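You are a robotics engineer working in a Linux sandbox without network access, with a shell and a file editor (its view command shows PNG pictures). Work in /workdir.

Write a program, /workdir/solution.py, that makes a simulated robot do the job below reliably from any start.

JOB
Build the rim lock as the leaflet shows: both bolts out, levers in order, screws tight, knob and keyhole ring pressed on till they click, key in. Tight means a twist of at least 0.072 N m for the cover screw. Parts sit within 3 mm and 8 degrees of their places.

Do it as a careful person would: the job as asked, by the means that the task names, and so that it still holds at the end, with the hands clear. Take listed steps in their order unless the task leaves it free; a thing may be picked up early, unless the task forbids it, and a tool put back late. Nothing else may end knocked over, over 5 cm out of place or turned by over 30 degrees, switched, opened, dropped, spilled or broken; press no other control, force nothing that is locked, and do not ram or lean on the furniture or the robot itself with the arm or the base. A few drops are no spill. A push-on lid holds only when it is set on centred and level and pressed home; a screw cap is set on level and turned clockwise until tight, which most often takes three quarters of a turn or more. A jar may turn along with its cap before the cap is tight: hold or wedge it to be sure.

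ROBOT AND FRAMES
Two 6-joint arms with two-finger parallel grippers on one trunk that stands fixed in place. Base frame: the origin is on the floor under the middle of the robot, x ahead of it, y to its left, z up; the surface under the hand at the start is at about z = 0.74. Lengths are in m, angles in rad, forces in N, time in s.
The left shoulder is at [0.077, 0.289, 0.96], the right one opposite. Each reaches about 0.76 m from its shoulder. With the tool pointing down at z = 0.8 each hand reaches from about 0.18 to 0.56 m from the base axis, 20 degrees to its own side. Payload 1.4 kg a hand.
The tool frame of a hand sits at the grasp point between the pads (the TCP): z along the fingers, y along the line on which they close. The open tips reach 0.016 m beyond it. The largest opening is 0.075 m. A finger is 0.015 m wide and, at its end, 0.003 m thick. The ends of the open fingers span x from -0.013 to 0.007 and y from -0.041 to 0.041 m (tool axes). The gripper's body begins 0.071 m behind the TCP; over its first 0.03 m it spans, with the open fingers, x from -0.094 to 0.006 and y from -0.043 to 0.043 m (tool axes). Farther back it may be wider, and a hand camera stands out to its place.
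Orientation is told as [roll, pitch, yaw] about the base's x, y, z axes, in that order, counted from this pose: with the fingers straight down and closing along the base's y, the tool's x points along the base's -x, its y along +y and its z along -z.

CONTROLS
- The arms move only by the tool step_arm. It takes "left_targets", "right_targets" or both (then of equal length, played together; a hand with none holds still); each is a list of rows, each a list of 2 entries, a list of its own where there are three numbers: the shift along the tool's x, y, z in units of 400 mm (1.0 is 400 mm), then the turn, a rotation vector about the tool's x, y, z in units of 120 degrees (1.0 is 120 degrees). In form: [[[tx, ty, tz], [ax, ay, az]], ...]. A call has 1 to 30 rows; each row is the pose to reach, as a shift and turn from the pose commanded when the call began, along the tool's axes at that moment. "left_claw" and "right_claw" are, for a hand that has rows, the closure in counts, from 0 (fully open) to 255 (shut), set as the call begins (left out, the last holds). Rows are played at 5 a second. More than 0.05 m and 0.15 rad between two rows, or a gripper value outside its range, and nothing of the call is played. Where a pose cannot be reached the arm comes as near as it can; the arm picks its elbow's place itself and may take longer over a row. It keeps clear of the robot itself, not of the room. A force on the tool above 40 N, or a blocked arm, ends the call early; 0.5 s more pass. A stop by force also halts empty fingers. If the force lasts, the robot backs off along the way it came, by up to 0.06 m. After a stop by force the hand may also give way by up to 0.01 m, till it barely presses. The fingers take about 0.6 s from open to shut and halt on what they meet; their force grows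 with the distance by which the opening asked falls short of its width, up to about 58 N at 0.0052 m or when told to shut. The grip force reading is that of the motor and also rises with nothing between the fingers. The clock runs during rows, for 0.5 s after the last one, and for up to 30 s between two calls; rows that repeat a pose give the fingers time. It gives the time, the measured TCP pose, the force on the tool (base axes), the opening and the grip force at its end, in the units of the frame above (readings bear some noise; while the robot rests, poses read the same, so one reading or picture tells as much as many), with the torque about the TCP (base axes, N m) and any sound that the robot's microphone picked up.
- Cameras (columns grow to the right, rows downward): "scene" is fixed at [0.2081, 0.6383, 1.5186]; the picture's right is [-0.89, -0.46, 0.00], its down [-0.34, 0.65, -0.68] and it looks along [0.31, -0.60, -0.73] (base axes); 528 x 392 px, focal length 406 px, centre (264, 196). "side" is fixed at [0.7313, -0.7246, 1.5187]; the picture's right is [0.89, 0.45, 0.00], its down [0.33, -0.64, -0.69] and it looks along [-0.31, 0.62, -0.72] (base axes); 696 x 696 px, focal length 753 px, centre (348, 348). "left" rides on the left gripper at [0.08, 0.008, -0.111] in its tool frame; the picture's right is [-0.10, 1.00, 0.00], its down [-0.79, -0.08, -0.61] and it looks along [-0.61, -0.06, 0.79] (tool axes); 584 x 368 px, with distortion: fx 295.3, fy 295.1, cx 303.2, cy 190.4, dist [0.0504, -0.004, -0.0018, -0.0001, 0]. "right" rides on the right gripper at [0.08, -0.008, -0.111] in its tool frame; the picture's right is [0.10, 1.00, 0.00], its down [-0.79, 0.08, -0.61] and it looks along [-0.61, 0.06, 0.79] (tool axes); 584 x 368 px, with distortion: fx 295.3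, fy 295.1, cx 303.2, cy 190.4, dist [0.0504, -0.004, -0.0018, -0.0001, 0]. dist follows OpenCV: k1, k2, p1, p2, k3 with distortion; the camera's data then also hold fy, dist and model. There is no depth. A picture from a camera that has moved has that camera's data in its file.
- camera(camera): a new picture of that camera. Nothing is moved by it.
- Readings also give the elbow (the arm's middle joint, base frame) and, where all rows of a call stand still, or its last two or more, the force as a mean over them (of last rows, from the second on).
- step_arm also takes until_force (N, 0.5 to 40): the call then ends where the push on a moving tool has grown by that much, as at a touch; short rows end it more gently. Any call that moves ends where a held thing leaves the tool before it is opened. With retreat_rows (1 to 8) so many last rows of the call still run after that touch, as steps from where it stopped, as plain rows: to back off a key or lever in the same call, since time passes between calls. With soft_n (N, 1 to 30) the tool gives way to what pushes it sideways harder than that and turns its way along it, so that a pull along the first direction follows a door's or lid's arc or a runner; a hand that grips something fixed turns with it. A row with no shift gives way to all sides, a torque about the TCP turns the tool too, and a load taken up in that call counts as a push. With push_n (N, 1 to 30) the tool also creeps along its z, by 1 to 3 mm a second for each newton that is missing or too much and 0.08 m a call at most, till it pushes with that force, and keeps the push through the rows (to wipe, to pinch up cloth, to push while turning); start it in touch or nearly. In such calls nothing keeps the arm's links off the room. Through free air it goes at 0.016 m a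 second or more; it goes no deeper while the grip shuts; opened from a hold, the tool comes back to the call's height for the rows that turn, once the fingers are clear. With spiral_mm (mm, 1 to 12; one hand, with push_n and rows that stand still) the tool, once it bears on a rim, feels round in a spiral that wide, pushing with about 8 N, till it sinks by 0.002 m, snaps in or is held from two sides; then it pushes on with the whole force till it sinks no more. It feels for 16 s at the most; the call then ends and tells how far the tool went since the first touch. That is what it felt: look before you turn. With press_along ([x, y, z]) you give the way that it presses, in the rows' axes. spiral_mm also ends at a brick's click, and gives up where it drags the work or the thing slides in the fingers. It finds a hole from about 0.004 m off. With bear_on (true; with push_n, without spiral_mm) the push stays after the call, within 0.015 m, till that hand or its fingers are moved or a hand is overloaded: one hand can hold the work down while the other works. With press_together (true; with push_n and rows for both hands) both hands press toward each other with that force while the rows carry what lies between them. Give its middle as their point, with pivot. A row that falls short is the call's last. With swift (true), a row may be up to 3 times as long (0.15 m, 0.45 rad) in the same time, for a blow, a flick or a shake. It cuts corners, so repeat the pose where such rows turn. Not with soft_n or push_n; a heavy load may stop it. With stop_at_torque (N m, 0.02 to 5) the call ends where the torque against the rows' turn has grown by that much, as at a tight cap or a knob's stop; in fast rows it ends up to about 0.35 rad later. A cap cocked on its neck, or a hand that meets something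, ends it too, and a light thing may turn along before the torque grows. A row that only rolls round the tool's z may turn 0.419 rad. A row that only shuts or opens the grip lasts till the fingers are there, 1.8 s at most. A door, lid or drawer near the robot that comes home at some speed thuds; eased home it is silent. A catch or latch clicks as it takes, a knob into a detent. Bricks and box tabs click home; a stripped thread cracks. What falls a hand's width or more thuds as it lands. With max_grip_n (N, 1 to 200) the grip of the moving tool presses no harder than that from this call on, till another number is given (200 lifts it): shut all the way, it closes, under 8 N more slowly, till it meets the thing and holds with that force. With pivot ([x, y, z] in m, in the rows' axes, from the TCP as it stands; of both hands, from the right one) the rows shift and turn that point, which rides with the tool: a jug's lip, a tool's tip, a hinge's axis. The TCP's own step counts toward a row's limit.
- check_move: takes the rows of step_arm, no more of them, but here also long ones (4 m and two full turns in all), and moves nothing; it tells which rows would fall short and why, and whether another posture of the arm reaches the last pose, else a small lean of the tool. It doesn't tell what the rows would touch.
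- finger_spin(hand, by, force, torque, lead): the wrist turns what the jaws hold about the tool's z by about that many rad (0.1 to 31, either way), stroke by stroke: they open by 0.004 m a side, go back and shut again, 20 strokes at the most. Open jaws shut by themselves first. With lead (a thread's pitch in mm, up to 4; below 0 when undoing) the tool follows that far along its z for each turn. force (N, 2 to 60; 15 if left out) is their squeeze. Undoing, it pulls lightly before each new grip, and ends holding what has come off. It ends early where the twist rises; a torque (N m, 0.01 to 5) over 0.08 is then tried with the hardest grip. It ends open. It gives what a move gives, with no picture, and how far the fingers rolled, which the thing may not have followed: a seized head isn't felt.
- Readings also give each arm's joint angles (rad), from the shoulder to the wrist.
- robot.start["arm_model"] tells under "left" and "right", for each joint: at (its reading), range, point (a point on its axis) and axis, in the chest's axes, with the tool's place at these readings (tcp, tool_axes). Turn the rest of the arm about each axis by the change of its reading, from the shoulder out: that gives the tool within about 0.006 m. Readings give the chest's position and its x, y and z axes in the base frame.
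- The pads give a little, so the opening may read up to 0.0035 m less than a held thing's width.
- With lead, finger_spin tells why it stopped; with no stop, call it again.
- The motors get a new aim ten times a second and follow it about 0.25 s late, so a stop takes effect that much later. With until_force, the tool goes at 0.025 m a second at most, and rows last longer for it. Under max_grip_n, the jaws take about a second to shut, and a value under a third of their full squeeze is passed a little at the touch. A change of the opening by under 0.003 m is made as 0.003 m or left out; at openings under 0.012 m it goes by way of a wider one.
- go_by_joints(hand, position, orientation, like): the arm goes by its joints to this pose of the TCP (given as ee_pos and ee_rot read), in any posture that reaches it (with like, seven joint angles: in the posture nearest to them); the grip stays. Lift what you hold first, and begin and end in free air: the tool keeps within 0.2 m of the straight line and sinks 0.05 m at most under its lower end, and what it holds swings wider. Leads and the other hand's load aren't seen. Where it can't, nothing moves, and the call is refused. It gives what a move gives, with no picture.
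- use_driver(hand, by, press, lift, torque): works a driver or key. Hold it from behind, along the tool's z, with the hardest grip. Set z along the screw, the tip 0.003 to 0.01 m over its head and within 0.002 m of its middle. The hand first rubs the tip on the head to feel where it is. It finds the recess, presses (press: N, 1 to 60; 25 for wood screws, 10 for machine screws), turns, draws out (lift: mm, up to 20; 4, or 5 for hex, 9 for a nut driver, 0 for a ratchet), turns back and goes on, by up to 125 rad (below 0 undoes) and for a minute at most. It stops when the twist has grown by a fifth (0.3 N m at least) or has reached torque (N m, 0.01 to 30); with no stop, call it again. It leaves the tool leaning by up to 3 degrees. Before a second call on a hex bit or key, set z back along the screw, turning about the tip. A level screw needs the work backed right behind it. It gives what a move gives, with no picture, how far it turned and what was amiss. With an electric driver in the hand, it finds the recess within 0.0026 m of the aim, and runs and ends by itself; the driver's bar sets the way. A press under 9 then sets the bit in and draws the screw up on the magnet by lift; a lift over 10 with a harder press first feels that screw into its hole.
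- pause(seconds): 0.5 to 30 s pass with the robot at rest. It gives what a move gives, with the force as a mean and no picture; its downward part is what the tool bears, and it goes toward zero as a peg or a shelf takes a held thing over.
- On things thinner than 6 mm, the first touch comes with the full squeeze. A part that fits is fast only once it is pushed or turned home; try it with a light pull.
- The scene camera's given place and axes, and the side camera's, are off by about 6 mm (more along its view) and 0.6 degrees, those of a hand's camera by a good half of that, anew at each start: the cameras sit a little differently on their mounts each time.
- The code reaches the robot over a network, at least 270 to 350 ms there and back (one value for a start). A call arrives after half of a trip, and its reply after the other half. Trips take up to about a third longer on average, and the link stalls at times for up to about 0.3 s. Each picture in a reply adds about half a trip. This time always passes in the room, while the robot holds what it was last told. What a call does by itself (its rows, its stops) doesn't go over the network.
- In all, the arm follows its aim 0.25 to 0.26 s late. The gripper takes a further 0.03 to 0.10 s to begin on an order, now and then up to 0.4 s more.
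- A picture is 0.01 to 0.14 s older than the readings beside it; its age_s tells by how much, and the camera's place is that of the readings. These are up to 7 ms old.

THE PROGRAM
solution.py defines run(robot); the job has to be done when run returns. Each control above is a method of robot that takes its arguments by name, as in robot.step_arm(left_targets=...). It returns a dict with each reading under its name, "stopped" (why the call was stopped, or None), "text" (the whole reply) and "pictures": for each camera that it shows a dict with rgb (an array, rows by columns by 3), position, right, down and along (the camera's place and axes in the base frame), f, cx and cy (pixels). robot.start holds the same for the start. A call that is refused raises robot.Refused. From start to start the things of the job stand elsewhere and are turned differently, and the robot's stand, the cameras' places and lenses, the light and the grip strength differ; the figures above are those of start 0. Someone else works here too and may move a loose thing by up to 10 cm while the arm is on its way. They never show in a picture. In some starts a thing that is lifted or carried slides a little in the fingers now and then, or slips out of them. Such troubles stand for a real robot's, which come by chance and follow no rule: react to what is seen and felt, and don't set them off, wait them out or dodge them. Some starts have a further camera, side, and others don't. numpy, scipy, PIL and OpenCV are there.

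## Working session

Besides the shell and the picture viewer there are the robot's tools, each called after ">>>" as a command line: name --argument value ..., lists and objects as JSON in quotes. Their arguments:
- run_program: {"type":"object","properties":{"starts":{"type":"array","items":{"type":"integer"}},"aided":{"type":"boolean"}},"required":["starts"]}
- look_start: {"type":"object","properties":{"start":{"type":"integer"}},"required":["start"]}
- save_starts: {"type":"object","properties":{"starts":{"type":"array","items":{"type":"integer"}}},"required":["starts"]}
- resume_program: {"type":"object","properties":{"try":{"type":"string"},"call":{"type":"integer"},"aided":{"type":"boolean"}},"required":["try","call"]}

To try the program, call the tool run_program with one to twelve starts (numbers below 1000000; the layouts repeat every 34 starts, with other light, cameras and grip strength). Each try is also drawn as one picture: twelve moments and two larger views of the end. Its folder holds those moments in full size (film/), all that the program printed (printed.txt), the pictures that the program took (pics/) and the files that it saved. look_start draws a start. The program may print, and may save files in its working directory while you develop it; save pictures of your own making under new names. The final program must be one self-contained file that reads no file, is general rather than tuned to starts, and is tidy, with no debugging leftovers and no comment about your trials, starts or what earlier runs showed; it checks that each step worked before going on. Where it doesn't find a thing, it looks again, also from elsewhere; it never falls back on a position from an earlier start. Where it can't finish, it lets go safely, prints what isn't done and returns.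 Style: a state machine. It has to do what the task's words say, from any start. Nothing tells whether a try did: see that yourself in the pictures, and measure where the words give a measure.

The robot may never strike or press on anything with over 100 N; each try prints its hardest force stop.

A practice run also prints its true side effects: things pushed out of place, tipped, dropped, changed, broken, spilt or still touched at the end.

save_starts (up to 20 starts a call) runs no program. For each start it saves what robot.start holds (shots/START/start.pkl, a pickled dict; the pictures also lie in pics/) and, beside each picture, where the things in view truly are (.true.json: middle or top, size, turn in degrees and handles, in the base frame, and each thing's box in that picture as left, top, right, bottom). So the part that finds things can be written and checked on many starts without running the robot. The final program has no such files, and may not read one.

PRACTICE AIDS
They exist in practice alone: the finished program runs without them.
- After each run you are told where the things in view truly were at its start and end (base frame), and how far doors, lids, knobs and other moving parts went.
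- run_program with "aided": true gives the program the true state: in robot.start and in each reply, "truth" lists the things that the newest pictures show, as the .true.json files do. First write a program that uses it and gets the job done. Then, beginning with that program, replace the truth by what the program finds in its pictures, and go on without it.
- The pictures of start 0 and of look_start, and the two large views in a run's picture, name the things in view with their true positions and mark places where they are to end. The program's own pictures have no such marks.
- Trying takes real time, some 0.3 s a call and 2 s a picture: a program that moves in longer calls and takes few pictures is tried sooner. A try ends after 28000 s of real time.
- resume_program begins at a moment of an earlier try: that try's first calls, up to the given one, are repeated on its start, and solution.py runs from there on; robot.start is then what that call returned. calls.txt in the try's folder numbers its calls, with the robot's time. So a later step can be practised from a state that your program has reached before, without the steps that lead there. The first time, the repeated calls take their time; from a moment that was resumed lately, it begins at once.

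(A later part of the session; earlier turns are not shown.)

```bash
cd /workdir && cat src/d_view.py src/d_wfit.py src/e_find.py
```

```text
# ---------------------------------------------------------------- pictures and edge fitting

def sample(image, uv):
    """Bilinear samples of an image at an array of pixel positions."""
    count = uv[..., 0].size
    grid = np.zeros((count // 1024 + 1, 1024, 2), np.float32)
    grid.reshape(-1, 2)[:count] = uv.reshape(-1, 2)
    values = cv2.remap(image, grid, None, cv2.INTER_LINEAR, borderMode=cv2.BORDER_REPLICATE)
    return values.reshape(-1, *image.shape[2:])[:count].reshape(uv.shape[:-1] + image.shape[2:])


class View:
    """One picture of a hand camera, with the camera's pose and the hand's own shapes in its frame."""
    COLOURS = np.array([[0.3, 0.55, 0.15], [0.6, -0.6, 0.0], [0.4, 0.4, -0.8]], np.float32)

    def __init__(self, picture, camera=None):
        self.picture, self.rgb = picture, picture["rgb"]
        self.focal = np.array([picture["f"], picture["fy"]])
        self.middle = np.array([picture["cx"], picture["cy"]]) - 0.5
        self.distortion = np.array(picture["dist"])
        self.camera = camera
        self.hand = []
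        self._slopes = {}
        self.materials = None

    @property
    def eye(self):
        return self.camera[:3, 3]

    def project(self, points):
        """Pixel positions; points out of sight land far outside the picture."""
        local = (points - self.eye) @ self.camera[:3, :3]
        xy = local[..., :2] / np.maximum(local[..., 2:], 1e-3)
        xy = np.clip(xy, -2, 2)
        x, y = xy[..., 0], xy[..., 1]
        k1, k2, p1, p2 = self.distortion[:4]
        r = x * x + y * y
        skew = np.stack([2 * p1 * x * y + p2 * (r + 2 * x * x), p1 * (r + 2 * y * y) + 2 * p2 * x * y], -1)
        return (xy * (1 + k1 * r + k2 * r * r)[..., None] + skew) * self.focal + self.middle

    def rays(self, uv):
        """Directions, in the camera's axes, of some pixels."""
        xy = cv2.undistortPoints(((uv - self.middle) / self.focal)[:, None], np.eye(3), self.distortion)
        return np.c_[xy[:, 0], np.ones(len(uv))]

    def shows(self, uv, margin=3):
        return ((uv > margin) & (uv < np.array(self.rgb.shape[1::-1]) - 1 - margin)).all(-1)

    def tints(self, blur):
        """Log of brightness, of green over red and of blue over green at each pixel."""
        r, g, b = np.moveaxis(np.log(cv2.GaussianBlur(self.rgb.astype(np.float32), (0, 0), blur) + 8), -1, 0)
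        return np.dstack([(r + g + b) / 3, g - r, b - g])

    def slopes(self, cue, coarse):
        """Gradients as a tensor per pixel, scaled so that the picture's grain is about 1.

        The cue "shade" takes brightness and colour, "tint" only the table's green, which
        passes over the highlights on steel.
        """
        if (cue, coarse) not in self._slopes:
            if cue == "shade":
                image = cv2.GaussianBlur(self.rgb.astype(np.float32), (0, 0), 0.7) @ self.COLOURS.T
                least = 0.004 * cv2.GaussianBlur(image[..., 0], (0, 0), 4)[..., None] + 0.1
            else:
                image, least = self.tints(0.9)[..., 1:] * np.float32([1, 0]), 0.002
            gx, gy = (cv2.Scharr(image, cv2.CV_32F, *d) / 32 for d in ((1, 0), (0, 1)))
            scale = np.hypot(1.5 * np.median(np.abs(gx[:150:2, ::2]), axis=(0, 1)), least).astype(np.float32) * 1.7
            gx, gy = gx / scale, gy / scale
            tensor = np.dstack([(gx * gx).sum(2), (gx * gy).sum(2), (gy * gy).sum(2)])
            if coarse:
                tensor = cv2.GaussianBlur(tensor / (1 + (tensor[..., :1] + tensor[..., 2:]) / 30), (0, 0), 1.0)
            self._slopes[cue, coarse] = tensor
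        return self._slopes[cue, coarse]

    def contrast(self, uv, normals, cue, coarse=False):
        """Strength of the edge that runs across each normal, less that of one along it."""
        xx, xy, yy = np.moveaxis(sample(self.slopes(cue, coarse), uv), -1, 0)
        u, v = np.moveaxis(normals.astype(np.float32), -1, 0)
        across = np.maximum(xx * (u * u) + xy * (2 * u * v) + yy * (v * v), 0)
        return np.maximum(np.sqrt(across) - np.sqrt(np.maximum(xx + yy - across, 0)), 0)

    def hand_shapes(self):
        return [(shape, self.camera @ where) for shape, where in self.hand]

    def sees(self, points, things=()):
        """Tells which points lie in the picture, hidden neither by the hand nor by the things."""
        seen = self.shows(self.project(points))
        for shape, where in [*self.hand_shapes(), *things]:
            back = inv(where)
            seen[seen] = ~shape.hides(apply(back, points[seen]), apply(back, self.eye))
        return seen

    def visible_edges(self, shape, where, others=(), most=10000):
        """Points and tangents, in the shape's frame, of its edges that this picture shows."""
        rows = shape.edges(apply(inv(where), self.eye))
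        rows = rows[::len(rows) // most + 1]
        probes = apply(where, rows[:, :3] + 0.5 * rows[:, 6:])
        rows = rows[self.sees(probes, [(shape, where), *others]) & (probes[:, 2] > TABLE - 3)]
        return rows[:, :3], rows[:, 3:6]

    def outline(self, points, tangents):
        """Pixel positions, unit normals and lengths in pixels of edge pieces."""
        uv = self.project(points)
        along = self.project(points + tangents) - uv
        return uv, unit(along[..., ::-1] * (1, -1)), np.linalg.norm(along, axis=-1)

    def edge_offsets(self, uv, normals, spread, cue):
        """How far along each normal the picture's nearest edge lies, and how far to trust it."""
        steps = np.arange(-np.ceil(2.5 * spread + 1), np.ceil(2.5 * spread + 1) + 0.1, 0.5)
        across = normals[:, None]
        line, along = uv[:, None] + across * steps[:, None], across[..., ::-1] * (1, -1)
        profile = sum(self.contrast(line + s * along, across, cue) for s in (-1, 0, 1)) / 3
        before, here, after = profile[:, :-4], profile[:, 2:-2], profile[:, 4:]
        peak = (here >= profile[:, 1:-3]) & (here > profile[:, 3:-1]) & (here > np.maximum(before, after))
        offsets = steps[2:-2] + 0.5 * (after - before) / np.maximum(2 * here - before - after, 1e-6)
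        votes = peak * np.sqrt(here) * here ** 2 / (here ** 2 + 6) * np.exp(-0.5 * (offsets / spread) ** 2)
        return (votes * np.where(peak, offsets, 0)).sum(1) / (votes.sum(1) + 1e-9), votes.sum(1) / (votes.sum(1) + 0.7)



def twist_about(frame, twist):
    """The motion, in the base frame, of a twist given in the axes of `frame`."""
    return frame @ pose(twist[:3], rot(twist[3:])) @ inv(frame)


def pixel_motion(view, points, frame):
    """How the points' pixels move with each of the six parts of a twist."""
    axes = frame[:3, :3].T
    moves = [*axes, *np.cross(axes[:, None], points - frame[:3, 3])]
    uv = view.project(points)
    return np.stack([(view.project(points + 1e-3 * move) - uv) * 1e3 for move in moves], -1)


class Match:
    """Lays a shape's edges over those in some pictures."""

    def __init__(self, views, shape, others=(), cue="shade"):
        self.views, self.shape, self.others, self.cue = views, shape, others, cue
        self.covariance = None

    def _edges(self, where, most):
        """For each picture, up to `most` of the visible edge pieces in the shape's own frame."""
        for view in self.views:
            points, tangents = view.visible_edges(self.shape, where, self.others, most)
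            if len(points) > 5:
                yield view, points, tangents

    def search(self, guess, frame, *ranges):
        """The best of the poses on a grid of twists (six ranges, in mm and degrees) about `frame`."""
        twists = np.array(list(itertools.product(*ranges))) * sigmas(1, 1)
        total = -1e-4 * np.linalg.norm(twists, axis=1)
        for view, points, tangents in self._edges(guess, 500):
            points, tangents = apply(guess, points), tangents @ guess[:3, :3].T
            uv, normals, lengths = view.outline(points, tangents)
            motion = pixel_motion(view, points, frame).reshape(-1, 6)
            for chunk in np.array_split(np.arange(len(twists)), len(twists) // 2000 + 1):
                moved = uv + (twists[chunk] @ motion.T).reshape(len(chunk), -1, 2)
                contrast = view.contrast(moved, normals, self.cue, coarse=True)
                total[chunk] += (contrast / (contrast + 2)) @ np.minimum(lengths, 1.5)
        return twist_about(frame, twists[total.argmax()]) @ guess

    def refine(self, guess, frame, doubt, spreads=(2.5, 1.5, 1, 0.7, 0.7)):
        """Least-squares pose near the guess; `doubt` holds the guess's spread in the axes of `frame`."""
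        twist, where = np.zeros(6), guess
        for step, spread in enumerate(spreads):
            if step in (0, len(spreads) - 2):
                edges = list(self._edges(where, 2500))
            normal, pull = np.diag(doubt ** -2.0), -twist / doubt ** 2
            for view, points, tangents in edges:
                points = apply(where, points)
                uv, normals, lengths = view.outline(points, tangents @ where[:3, :3].T)
                offsets, trust = view.edge_offsets(uv, normals, spread, self.cue)
                rows = np.einsum("nik,ni->nk", pixel_motion(view, points, frame), normals)
                weights = trust * np.minimum(lengths, 1.5) / (2 + spread ** 2)
                normal += (rows.T * weights) @ rows
                pull += rows.T @ (weights * offsets)
            twist += np.linalg.solve(normal, pull * (1.5 if step < len(spreads) - 1 else 1))
            where = twist_about(frame, twist) @ guess
        axes = np.kron(np.eye(2), frame[:3, :3])
        self.covariance = axes @ np.linalg.inv(normal) @ axes.T
        return where

    def score(self, where):
        """The share, from 0 to 1, of the shape's visible edges that the pictures bear out."""
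        found, expected = 0.0, 15.0
        for view, points, tangents in self._edges(where, 1500):
            uv, normals, lengths = view.outline(apply(where, points), tangents @ where[:3, :3].T)
            found += view.edge_offsets(uv, normals, 0.7, self.cue)[1] @ np.minimum(lengths, 1.5)
            expected += np.minimum(lengths, 1.5).sum()
        return found / expected


# ---------------------------------------------------------------- finding things by their colours

def ramp(values, low, high):
    return np.clip((values - low) / (high - low), 0, 1)


def silhouette(view, things, grow):
    """Marks the pixels that some things may cover."""
    mask = np.zeros(view.rgb.shape[:2], np.uint8)
    for shape, where in things:
        for corners in shape.corners:
            points = apply(where, corners)
            points = points[(points - view.eye) @ view.camera[:3, 2] > 10]
            if len(points) > 2:
                cv2.fillConvexPoly(mask, cv2.convexHull(np.rint(view.project(points)).astype(np.int32)), 1)
    return cv2.dilate(mask, np.ones((2 * grow + 1,) * 2, np.uint8)) > 0


def materials(view):
    """How much each pixel looks like each material, from 0 to 255, judged against the table near it."""
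    tints = view.tints(0.8)
    light, green, blue = np.moveaxis(tints, -1, 0)
    free = ~silhouette(view, view.hand_shapes(), 4)
    teal = free & (green > 0.1) & (green < 0.45) & (blue < 0.7 * green + 0.02) & (blue > -0.15)
    usual = np.median(tints[teal], axis=0) if teal.sum() > 500 else np.array([4.9, 0.2, 0.0])
    plain = free & (np.abs(green - usual[1]) < 0.09) & (np.abs(blue - usual[2]) < 0.06)
    bright = (light > usual[0] + 0.3) & (green > -0.03) & (blue > -0.15)
    broad = cv2.morphologyEx((bright | ~free).astype(np.uint8), cv2.MORPH_OPEN, np.ones((61, 61), np.uint8)) > 0
    sunlit = free & bright & (broad | (green > 0.06))
    weights = ((plain & (light > usual[0] - 0.25)) | sunlit).astype(np.float32)[..., None]
    sums = cv2.GaussianBlur(np.dstack([tints * weights, weights]), (0, 0), 14)
    light, green, blue = np.moveaxis(tints - (sums[..., :3] + 0.01 * usual) / (sums[..., 3:] + 0.01), -1, 0)
    warm = ramp(-green - blue, 0.22, 0.42) * ramp(-blue, 0.02, 0.1)
    dark = ramp(-light, -0.3, -0.1) * ramp(blue - green, 0.1, 0.2) * (1 - warm)
    foreign = np.maximum(ramp(-green, 0.04, 0.11), ramp(np.abs(blue), 0.1, 0.2))
    shares = {"free": free, "table": 1 - foreign, "warm": warm, "dark": dark, "steel": foreign * (1 - warm),
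              "white": ramp(light, 0.05, 0.25) * foreign * ramp(blue, -0.22, -0.12),
              "yellow": ramp(-blue, 0.3, 0.5) * ramp(-green, 0.1, 0.2), "red": ramp(blue - green, 0.5, 0.8),
              "green": ramp(green - blue, 0.25, 0.5), "blue": ramp(blue, 0.2, 0.35)}
    return {name: (share * 255).astype(np.uint8) for name, share in shares.items()}


class Chart:
    """What some pictures show of a level plane, seen from above."""
    CELL = 2.0
    LOW, HIGH = np.array([150.0, -600.0]), np.array([830.0, 600.0])

    def __init__(self, views, height, known=()):
        eyes = np.array([view.eye[:2] for view in views])
        self.low = np.maximum(self.LOW, eyes.min(0) - 420)
        axes = [np.arange(a, b, self.CELL) for a, b in zip(self.low, np.minimum(self.HIGH, eyes.max(0) + 420))]
        self.cells = np.dstack([*np.meshgrid(*axes, indexing="ij"), np.full([len(a) for a in axes], height)])
        self.layers = []
        for view in views:
            view.materials = view.materials or materials(view)
            uv = view.project(self.cells).astype(np.float32)
            clear = ((view.materials["free"] > 0) & ~silhouette(view, known, 2)).astype(np.float32)
            sight = self.cells - view.eye
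            sharpness = (np.abs(sight[..., 2]) * 250 / (sight ** 2).sum(2)) ** 4
            self.layers.append((view, uv, cv2.remap(clear, uv, None, cv2.INTER_LINEAR) * sharpness.astype(np.float32)))

    def of(self, material):
        """From -1 to 1 how much each cell looks like the material; slightly below 0 where it was not seen."""
        votes = sum(weight * (cv2.remap(view.materials[material], uv, None, cv2.INTER_LINEAR) / np.float32(127.5) - 1)
                    for view, uv, weight in self.layers)
        return (votes - 0.0006) / (sum(weight for _, _, weight in self.layers) + 0.003)


def stencils(shape, rest, yaws):
    """For each yaw, weights over the shape's footprint and over a band round it."""
    points = apply(rest, shape.origin + (np.argwhere(shape.voxels) + 0.5) * shape.VOXEL)[:, :2]
    half = int(np.linalg.norm(points, axis=1).max() / Chart.CELL) + 10
    fine = np.zeros((4 * (2 * half + 1),) * 2, np.uint8)
    fine[tuple((4 * (points / Chart.CELL + half + 0.5)).astype(int).T)] = 1
    fine = cv2.morphologyEx(fine, cv2.MORPH_CLOSE, np.ones((3, 3), np.uint8))
    away = ndimage.distance_transform_edt(1 - fine) * Chart.CELL / 4
    masks = np.dstack([fine, (away > 2 + shape.radius / 60) & (away < 7 + shape.radius / 20)]).astype(np.float32)
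    masks = cv2.resize(masks, None, fx=0.25, fy=0.25, interpolation=cv2.INTER_AREA)
    for yaw in yaws:
        turned = cv2.warpAffine(masks, cv2.getRotationMatrix2D((half, half), yaw, 1), masks.shape[:2])
        yield np.moveaxis(turned / turned.sum((0, 1)), -1, 0)


def likely_places(part, rest, views, known, count):
    """The places at which the colours best suit the part, as (suitability, frame on the table)."""
    mark = part.mark or part.shape
    chart = Chart(views, TABLE + apply(rest, mark.centre)[2], known)
    inside = chart.of(part.colour)
    around = chart.of(part.ground) if part.ground else -inside
    yaws = [0.0] if part.is_round(rest) else np.arange(0, 360, np.clip(600 / mark.radius, 4, 20))
    fits = np.array([cv2.filter2D(inside, -1, inner, borderType=cv2.BORDER_CONSTANT)
                     + cv2.filter2D(around, -1, outer, borderType=cv2.BORDER_CONSTANT)
                     for inner, outer in stencils(mark, rest, yaws)]) / 2
    best = fits.max(0)
    peaks = np.argwhere((best == ndimage.maximum_filter(best, int(mark.radius / 5) + 5)) & (best > 0.3))
    peaks = sorted(map(tuple, peaks), key=lambda cell: -best[cell])[:count]
    return [(best[i, j], flat(*chart.cells[i, j, :2], TABLE, yaws[fits[:, i, j].argmax()])) for i, j in peaks]


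def best_views(views, shape, where, known, count):
    """The pictures that show most of a shape, and show it largest."""
    points = apply(where, shape.skin[::len(shape.skin) // 40 + 1])
    worth = [view.sees(points, known).mean() ** 2 * view.eye[2] / np.linalg.norm(view.eye - points.mean(0)) ** 2
             for view in views]
    return [views[k] for k in np.argsort(worth)[::-1][:count] if worth[k] > 0.3 * max(worth)]


def fit_lying(part, guess, views, known, shift, yaw):
    """Fits a part that lies within about that many mm and degrees of the guess."""
    match = Match(views, part.shape, known, part.cue)
    frame = pose(apply(guess, part.shape.centre))
    stride = max(1.0, shift / 6)
    yaws = [0] if part.is_round(guess) else steps(yaw, min(5.0, 150 * stride / part.shape.radius))
    guess = match.search(guess, frame, steps(shift, stride), steps(shift, stride), [0], [0], [0], yaws)
    if part.rock:
        for scale in (1, 0.5):
            rock = steps(part.rock * scale, 4 * scale)
            guess = match.search(guess, frame, *[steps(6 * scale, 3 * scale)] * 2, rock, rock, rock, steps(2, 2) * scale)
    found = match.refine(guess, frame, part.looseness + sigmas((0, 0, 0.8), 0))
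    return match.score(found), found


def colour_match(part, where, views, known):
    """From 0 to 1, how much of the part shows its colour."""
    points = (part.mark or part.shape).skin
    points = apply(where, points[::len(points) // 150 + 1])
    values = [sample(view.materials[part.colour], view.project(points))[view.sees(points, known)] for view in views]
    return np.concatenate([[0.0], *values]).mean() / 255


def search(part, rest, views, known, count=4):
    """Sightings of a part as (likelihood, pose), the best first."""
    sightings = []
    for suitability, place in likely_places(part, rest, views, known, count):
        chosen = best_views(views, part.shape, place @ rest, known, 3)
        for flip in (0,) if part.is_round(rest) else (0, 180):
            middle = pose(apply(rest, (part.mark or part.shape).centre) * (1, 1, 0))
            guess = place @ middle @ flat(0, 0, 0, flip) @ inv(middle) @ rest
            score, found = fit_lying(part, guess, chosen, known, 4 + part.shape.radius / 30, 6 + 400 / part.shape.radius)
            sightings.append((score * suitability, found, score, suitability))
    return sorted(sightings, key=lambda s: -s[0])
```

```bash
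cd /workdir && cat src/h_calib.py src/i_bench.py src/j_plan.py
```

```text
# ---------------------------------------------------------------- calibration against the things on the bench

class Sighting:
    """A thing's pose relative to the camera, as one picture has it."""
    UNMODELLED = sigmas(0.4, 0.4)

    def __init__(self, match, thing, found):
        self.view, self.thing, self.score = match.views[0], thing, match.score(found)
        self.seen = inv(self.view.camera) @ found
        by_size = np.r_[(apply(found, thing.shape.centre) - self.view.eye) * 0.5 / thing.shape.radius, 0, 0, 0]
        self.weight = np.linalg.inv(2 * match.covariance + np.diag(self.UNMODELLED ** 2) + np.outer(by_size, by_size))

    def miss(self, errors):
        camera = self.view.arm.camera(self.view.reading, errors)
        return twist_between(self.thing.where, camera @ self.seen, self.thing.shape.centre)


def first_sighting(case, view):
    """Sights the case from a camera whose own pose is known only roughly."""
    fits = []
    for _, place in likely_places(case, pose(), [view], [], 1):
        middle = apply(place, CASE.centre)
        along, distance = unit(middle - view.eye), np.linalg.norm(middle - view.eye)
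        across = unit(np.cross(along, view.camera[:3, 1]))
        frame = pose(middle, np.c_[across, np.cross(along, across), along])
        for flip in (0, 180):
            match = Match([view], CASE)
            found = match.search(place @ flat(0, 0, 0, flip), frame, steps(10, 2), steps(10, 2),
                                 steps(0.081, 0.02) * distance, steps(4, 4), steps(4, 4), steps(4, 2))
            found = match.refine(match.refine(found, frame, sigmas(15, 4)), frame, sigmas(15, 4))
            fits.append(Sighting(match, case, found))
    fits.sort(key=lambda fit: -fit.score)
    return fits[0] if fits and fits[0].score > max(0.28, 1.12 * fits[1].score) else None


def next_sighting(thing, view, others):
    """Sights a thing whose place is known to some millimetres."""
    if view.sees(apply(thing.where, thing.shape.skin[::len(thing.shape.skin) // 40 + 1]), others).mean() < 0.5:
        return None
    match, frame = Match([view], thing.shape, others, thing.cue), pose(apply(thing.where, thing.shape.centre))
    found = match.search(thing.where, frame, steps(7, 1), steps(7, 1), steps(4, 2), [0], [0], steps(1, 1))
    sighting = Sighting(match, thing, match.refine(found, frame, sigmas(6, 1.5)))
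    return sighting if sighting.score > 0.33 else None


def adjust(arms, sightings):
    """Sets the arms' errors and the things' poses so that all sightings agree."""
    things = list(dict.fromkeys(s.thing for s in sightings))
    doubts = [Arm.ERROR_DOUBT] * len(arms) + [thing.looseness * (10, 10, 1, 1, 1, 1) for thing in things]
    doubt = np.concatenate(doubts)
    slots = dict(zip([*arms, *things], np.split(np.arange(len(doubt)), np.cumsum([len(d) for d in doubts]))))
    state = np.concatenate([*[arm.errors for arm in arms], np.zeros(6 * len(things))])
    for thing in things:
        thing.where = thing.at_rest(thing.where)
    for tolerance in (1e4, 100, 20, 8, 8):
        normal, pull = np.diag(doubt ** -2.0), -state / doubt ** 2
        for s in sightings:
            errors, rows = s.view.arm.errors, np.zeros((6, len(doubt)))
            miss = s.miss(errors)
            rows[:, slots[s.thing]] = -np.eye(6)
            for slot, step in zip(slots[s.view.arm], np.diag(Arm.ERROR_DOUBT / 100)):
                rows[:, slot] = (s.miss(errors + step) - miss) / step.sum()
            weight = s.weight / (1 + miss @ s.weight @ miss / tolerance)
            normal += rows.T @ weight @ rows
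            pull -= rows.T @ weight @ miss
        step = np.linalg.solve(normal, pull)
        state += step
        for arm in arms:
            arm.errors = state[slots[arm]].copy()
        for thing in things:
            thing.where = nudged(thing.where, step[slots[thing]], apply(thing.where, thing.shape.centre))


def varied_vantages(arm, spot, count):
    """Poses that look at a spot from postures as unlike one another as can be, in a short round."""
    tools, slants = map(np.concatenate, zip(*[arm.vantages(spot, d) for d in (230, 290, 360, 430)]))
    tools = tools[slants <= max(45, np.median(slants))]
    joints = arm.rough_joints(tools) * (2, 1.5, 1.5, 1, 1.5, 0.6)
    chosen = [np.argmin(arm.effort(tools))]
    while len(chosen) < count:
        chosen.append(np.linalg.norm(joints[:, None] - joints[chosen], axis=2).min(1).argmax())
    return tools[sorted(chosen, key=lambda k: joints[k, 5])]


# ---------------------------------------------------------------- what is known of the bench

class Bench:
    """The things on the bench, where they are, and the pictures that tell so."""
    ROUNDS = (((260, 350), (260, 50), (460, 50), (650, 70), (670, 350), (470, 350)),
              ((250, 470), (230, 190), (380, 200), (560, 200), (730, 210), (590, 470), (400, 480)))

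    def __init__(self, arms):
        self.arms = arms
        self.case, self.rack, self.stand = fixtures()
        self.parts = [*works(), *trim()]
        self.named = {part.name: part for part in self.parts}
        self.views = []
        self.vacated = []
        self.rounds = 0
        self.clutter = None

    def others(self, *things):
        return [(other.shape, other.where) for other in (self.case, self.rack, self.stand, *self.parts)
                if other.where is not None and other not in things]

    def use(self, arm):
        """Gets the other arm out of the way of this one."""
        for other in self.arms:
            if other is not arm:
                other.park()
        return arm

    # ---- surveying

    def look_round(self):
        """Takes pictures of the whole bench, each time from other places than the time before."""
        views = []
        for arm in self.arms:
            self.use(arm).set_opening(WIDEST)
            views += [arm.look_at(np.array([x, arm.sign * y, TABLE]), 340) for x, y in self.ROUNDS[self.rounds % 2]]
        self.rounds += 1
        return views

    def calibrate(self, sightings):
        adjust(self.arms, sightings)
        for view in self.views:
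            view.arm.place(view)

    def settle_case(self, sightings):
        """Calibrates on the largest group of sightings of the case that agree."""
        poses = [sighting.view.camera @ sighting.seen for sighting in sightings]
        agree = np.array([[np.linalg.norm((a - b)[:3, 3]) < 50 and angle_between(a, b) < 15 for b in poses] for a in poses])
        best = np.argmax(agree @ [sighting.score for sighting in sightings])
        self.case.where = poses[best]
        self.calibrate(list(itertools.compress(sightings, agree[best])))

    def survey(self):
        """Finds the case, measures the arms against it, and then finds everything else."""
        self.views += self.look_round()
        for arm in self.arms:
            own = [view for view in self.views if view.arm is arm]
            arm.find_eye([view.picture for view in own[:4]])
            for view in own:
                arm.place(view)
        sightings = list(filter(None, (first_sighting(self.case, view) for view in self.views)))
        if not sightings:
            raise Setback("the lock case was not found")
        self.settle_case(sightings)
        for arm in self.arms[::-1]:
            for tool in varied_vantages(self.use(arm), self.case.middle, 6):
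                arm.travel(tool)
                self.views.append(arm.look())
                sightings += filter(None, [first_sighting(self.case, self.views[-1])])
        self.settle_case(sightings)
        plain = [part for part in self.parts if part.colour != "steel"]
        things = [self.rack, self.stand, *sorted(plain, key=lambda part: -part.shape.radius)]
        for _ in range(2):
            for thing in things:
                self.locate(thing, self.views)
            self.calibrate([sighting for thing in (self.case, *things) if thing.where is not None
                            for view in self.views if (sighting := next_sighting(thing, view, self.others(thing)))])
        for part in sorted(set(self.parts) - set(plain), key=lambda part: (-part.shape.radius, part.name)):
            self.locate(part, self.views)
        self.clutter = Clutter(self.views, self.others())

    def locate(self, thing, views, ghosts=()):
        """Looks for a thing in some pictures, and tells whether it was found."""
        if thing.shape is SPINDLE and self.stand.where is not None:
            thing.where = shifted(self.stand.where, Z * 4)
            return True
        for rest in thing.rests:
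            bottom = TABLE + apply(rest, np.vstack(thing.shape.corners))[:, 2].min()
            known = [(shape, where) for shape, where in [*self.others(thing), *ghosts]
                     if shape is not RACK or bottom < TABLE + 10]
            for likelihood, where, *_ in search(thing, rest, views, known, 5 if thing.cue == "tint" else 2):
                middle = apply(where, thing.shape.centre)
                if likelihood > 0.08 and all(np.linalg.norm(middle - d) > 12 for d in getattr(thing, "dismissed", ())):
                    thing.where = where
                    return True
        thing.where = None
        return False

    def sight_lock(self, view, part, where):
        """The case's pose as a close picture has it, with a part at `where` in the foreground."""
        case = self.case
        match = Match([view], CASE, [*self.others(case, part), (part.shape, where)])
        _, found = track(match, case.where, pose(case.middle), sigmas((1.5, 1.5, 0.6), (0.3, 0.3, 0.7)),
                         steps(6, 1), steps(6, 1), [0], [0], [0], steps(2, 1))
        return found


class Clutter:
    """Where the table bears something that is none of the known things."""
    HEIGHT = 28

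    def __init__(self, views, known):
        chart = Chart(views, TABLE + 3, known)
        taken = ndimage.binary_opening(chart.of("table") < -0.5, np.ones((4, 4)))
        broad = ndimage.binary_opening(taken & (chart.cells[..., 0] > LEAFLET_FOOT - 30), np.ones((20, 40)))
        self.low = chart.low
        self.to_any, to_broad, within = (ndimage.distance_transform_edt(m) * Chart.CELL for m in (~taken, ~broad, broad))
        self.to_broad = to_broad - within if broad.any() else np.full(broad.shape, 999.0)

    def _at(self, distances, points):
        cells = np.clip(np.rint((points[..., :2] - self.low) / Chart.CELL), 0, np.array(distances.shape) - 1)
        return distances[tuple(np.moveaxis(cells.astype(int), -1, 0))]

    def gap(self, points):
        return np.maximum(self._at(self.to_any, points), points[..., 2] - TABLE - self.HEIGHT)

    def leaflet_gap(self, points):
        """How far points stay in front of the broad things that lean at the back of the bench."""
        return self._at(self.to_broad, points) + LEAFLET_SLOPE * (points[..., 2] - TABLE)


# ---------------------------------------------------------------- choosing hands and grips

SLACK, RELEASE = 8.0, 3.5
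HAND = hand_points(0)
SPREAD = hand_points(1) - HAND
SIGHT = np.linspace((80, 0, -111), (15, 0, 16), 10)
MARGIN = np.clip(-HAND[:, 2] - 10, 0, 35) / 5


def way_in(tools):
    """The direction from which the open hand comes to a thing that lies on the bench."""
    return unit(Z - 2 * tools[..., :3, 2])


def moved(tools, by):
    tools = tools.copy()
    tools[..., :3, 3] += by
    return tools


def hand_at(tools, openings):
    return apply_each(tools, HAND + SPREAD * np.asarray(openings)[..., None, None])


def gaps(points, things):
    """The least distance of each point from some things."""
    least = np.full(points.shape[:-1], float(Shape.REACH))
    for shape, where in things:
        near = ((points - apply(where, shape.centre)) ** 2).sum(-1) < (shape.radius + Shape.REACH) ** 2
        least[near] = np.minimum(least[near], shape.gap(apply(inv(where), points[near])))
    return least


@dataclass
class Plan:
    """A hand takes a part and puts it home, or sets it down at `stop`, or holds it out there for the other."""
    cost: float
    arm: Arm
    grip: Grip
    stop: np.ndarray = None
    taker: Arm = None
    taker_grip: Grip = None


class Planner:
    """Weighs all grips of a part by reach and clearance, for each hand and each way to its home."""
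    RELAY, HANDOVER = 3.0, 3.5
    MEETING = np.array([330.0, 0.0, TABLE + 190])

    def __init__(self, bench, part):
        self.bench, self.part = bench, part
        self.grips = [Grip(twin @ g.tool, g.width, g.cost, g.final) for twin in part.twins for g in part.grips]
        self.tools, self.widths, self.own, final = (np.array([getattr(g, key) for g in self.grips])
                                                    for key in ("tool", "width", "cost", "final"))
        self.own += part.shunned(self.tools)
        self.others = bench.others(part)
        fingers = hand_at(self.tools, self.widths + SLACK)
        self.own[(part.shape.gap(fingers) - MARGIN).min(1) < 1] = np.inf
        self.home = {arm: np.where(final, self.home_costs(arm, self.tools, self.widths), np.inf)
                     .reshape(len(part.twins), -1).min(0)[np.arange(len(final)) % len(part.grips)]
                     for arm in bench.arms}

    def reach_costs(self, arm, tools, rise):
        leeway = np.minimum(arm.leeway(tools), arm.leeway(moved(tools, rise)))
        return np.where(leeway > 2, 5 / np.maximum(leeway, 1) + 2.5 * (1 + tools[..., 2, 2]), np.inf)

    def costs(self, arm, tools, openings, rise):
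        """The cost of each pose of the hand, which comes to it from `rise` away."""
        costs = self.reach_costs(arm, tools, rise)
        ok = np.isfinite(costs)
        points = hand_at(tools[ok], openings[ok])
        free = (((points[..., 2] - MARGIN > TABLE - 0.5) & (self.bench.clutter.leaflet_gap(points) > MARGIN)
                 & (platform_gap(points) > 25)).all(1) & (platform_gap(apply_each(tools[ok], SIGHT)) > 8).all(1))
        ok[ok], points = free, points[free]
        rise = np.broadcast_to(rise, (len(tools), 3))[ok, None]
        room = np.min([(gaps(points + share * rise, self.others) - MARGIN).min(1) for share in (0, 0.2, 0.5)], axis=0)
        cluttered = (self.bench.clutter.gap(points) < MARGIN + 1).mean(1)
        costs[ok] += np.where(room > 0, np.maximum(3 - room, 0) ** 2 / 4, np.inf) + 4 * np.sqrt(cluttered)
        return np.where(ok, costs, np.inf)

    def home_costs(self, arm, tools, widths):
        home = shifted(self.bench.case.where @ self.part.home, Z * self.part.drop)
        steepness = unit(apply_each(home @ tools, SIGHT[:1])[:, 0] - apply(home, self.part.tip))[:, 2]
        return self.costs(arm, home @ tools, widths + RELEASE, Z * (self.part.entry + 15)) + 2 * (1 - steepness)

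    def pick_costs(self, arm, where, among=slice(None)):
        tools = where @ self.tools[among]
        return self.costs(arm, tools, self.widths[among] + SLACK, 45 * way_in(tools)) + self.own[among]

    def handovers(self, arm, among):
        """For each of some grips, the best plan that passes the part on to the other hand."""
        taker = next(other for other in self.bench.arms if other is not arm)
        onward = self.home[taker] + self.own
        takes = spread_out(self.tools, onward, 40)
        attitudes = Rotation.random(700, random_state=0).as_matrix()
        stops = np.array([pose(self.MEETING - r @ self.part.shape.centre, r) for r in attitudes])
        give, take = (self.reach_costs(a, t := stops[:, None] @ self.tools[k], -45 * t[..., :3, 2])
                      + 3 * np.maximum(a.sign * t[..., 1, 2] + 0.4, 0) for a, k in ((arm, among), (taker, takes)))
        plans = []
        for column, g in enumerate(among):
            giver = [(shape, self.tools[g] @ where) for shape, where in hand_shapes(self.widths[g] + SLACK)]
            room = np.min([(gaps(hand_at(self.tools[takes] @ pose(-Z * back), self.widths[takes] + SLACK), giver)
                            - MARGIN).min(1, initial=99) for back in (0, 15)], axis=0)
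            total = give[:, column, None] + take + onward[takes] + np.where(room > 0.5, 2 / np.maximum(room, 0.5), np.inf)
            if np.isfinite(total).any():
                stop, t = np.unravel_index(total.argmin(), total.shape)
                plans.append(Plan(total.min() + self.HANDOVER, arm, self.grips[g], stops[stop], taker, self.grips[takes[t]]))
            else:
                plans.append(Plan(np.inf, arm, self.grips[g]))
        return plans

    def without_stop(self, picks):
        """The best plan in which the part does not touch the bench again."""
        plans = []
        for arm, costs in picks.items():
            g = np.argmin(costs + self.home[arm])
            plans.append(Plan(costs[g] + self.home[arm][g], arm, self.grips[g]))
        return min(plans, key=lambda plan: plan.cost)

    def with_handover(self, picks):
        plans = []
        for arm, costs in picks.items():
            among = spread_out(self.tools, costs, 25)
            for g, plan in zip(among, self.handovers(arm, among)):
                plan.cost += costs[g]
                plans.append(plan)
        return min(plans, key=lambda plan: plan.cost, default=Plan(np.inf, None, None))

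    def free_places(self):
        """Resting poses on the table with room all round."""
        rest = min(self.part.rests, key=lambda r: r[2, 3]) if not self.part.rock else lying(self.part.shape)
        yaws = [0] if self.part.is_round(rest) else range(0, 360, 30)
        places = np.array([flat(x, y, TABLE, yaw + (x + y) % 2 * 15) @ rest for x in range(230, 520, 25)
                           for y in range(-400, 401, 25) for yaw in yaws])
        points = apply_each(places, self.part.shape.skin[::len(self.part.shape.skin) // 60 + 1])
        room = np.minimum(gaps(points, self.others), self.bench.clutter.gap(points)).min(1)
        elsewhere = np.linalg.norm(apply_each(places, self.part.shape.centre[None])[:, 0] - self.part.middle, axis=1)
        return places[(room > 11) & (elsewhere > 0)]

    def with_relay(self, picks, onward):
        """The best plan that sets the part down where a hand can take it better."""
        places = self.free_places()
        places = places[np.random.default_rng(0).permutation(len(places))[:600]]
        firsts = {arm: spread_out(self.tools, costs, 30) for arm, costs in picks.items()}
        seconds = {arm: spread_out(self.tools, costs + self.own, 40) for arm, costs in onward.items()}
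        rough = sum(np.min([(self.reach_costs(arm, places[:, None] @ self.tools[among], 45 * Z) + costs[arm][among])
                            .min(1, initial=np.inf) for arm, among in side.items()], axis=0)
                    for side, costs in ((firsts, picks), (seconds, onward)))
        best = Plan(np.inf, None, None)
        for place in places[np.argsort(rough)[:25]]:
            again = min((self.pick_costs(arm, place, among) + onward[arm][among]).min(initial=np.inf)
                        for arm, among in seconds.items())
            for arm, among in firsts.items():
                falls = np.maximum(TABLE - hand_at(place @ self.tools[among], self.widths[among])[..., 2].min(1), 0)
                tools = moved(place @ self.tools[among], falls[:, None] * Z)
                total = (picks[arm][among] + self.costs(arm, tools, self.widths[among] + SLACK, 45 * Z)
                         + falls / 4 + again + self.RELAY)
                if total.min(initial=np.inf) < best.cost:
                    k = total.argmin()
                    best = Plan(total[k], arm, self.grips[among[k]], shifted(place, falls[k] * Z))
        return best

    def best(self):
        picks = {arm: self.pick_costs(arm, self.part.where) for arm in self.bench.arms}
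        plan = self.without_stop(picks)
        if plan.cost > self.RELAY + 1.5:
            plan = min(plan, self.with_relay(picks, self.home), key=lambda p: p.cost)
        if plan.cost > self.HANDOVER + 3:
            plan = min(plan, self.with_handover(picks), key=lambda p: p.cost)
        if not np.isfinite(plan.cost):
            onward = {}
            for arm in self.bench.arms:
                among = spread_out(self.tools, self.own + 10 * (1 + (self.part.rests[0] @ self.tools)[:, 2, 2]), 25)
                onward[arm] = np.full(len(self.grips), np.inf)
                onward[arm][among] = [p.cost for p in self.handovers(arm, among)]
            plan = self.with_relay(picks, onward)
        if not np.isfinite(plan.cost):
            raise Setback(f"no hand can bring the {self.part.name} home from where it lies")
        return plan


def spread_out(tools, costs, count):
    """Indices of up to so many cheap grips that differ in their attitudes."""
    costs, chosen = costs.copy(), []
    while len(chosen) < count and np.isfinite(costs).any():
        chosen.append(costs.argmin())
        likeness = (tools[:, :3, :3] * tools[chosen[-1], :3, :3]).sum((1, 2))
        costs += np.exp((likeness - 3) * 8)
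        costs[chosen[-1]] = np.inf
    return np.array(chosen, int)
```

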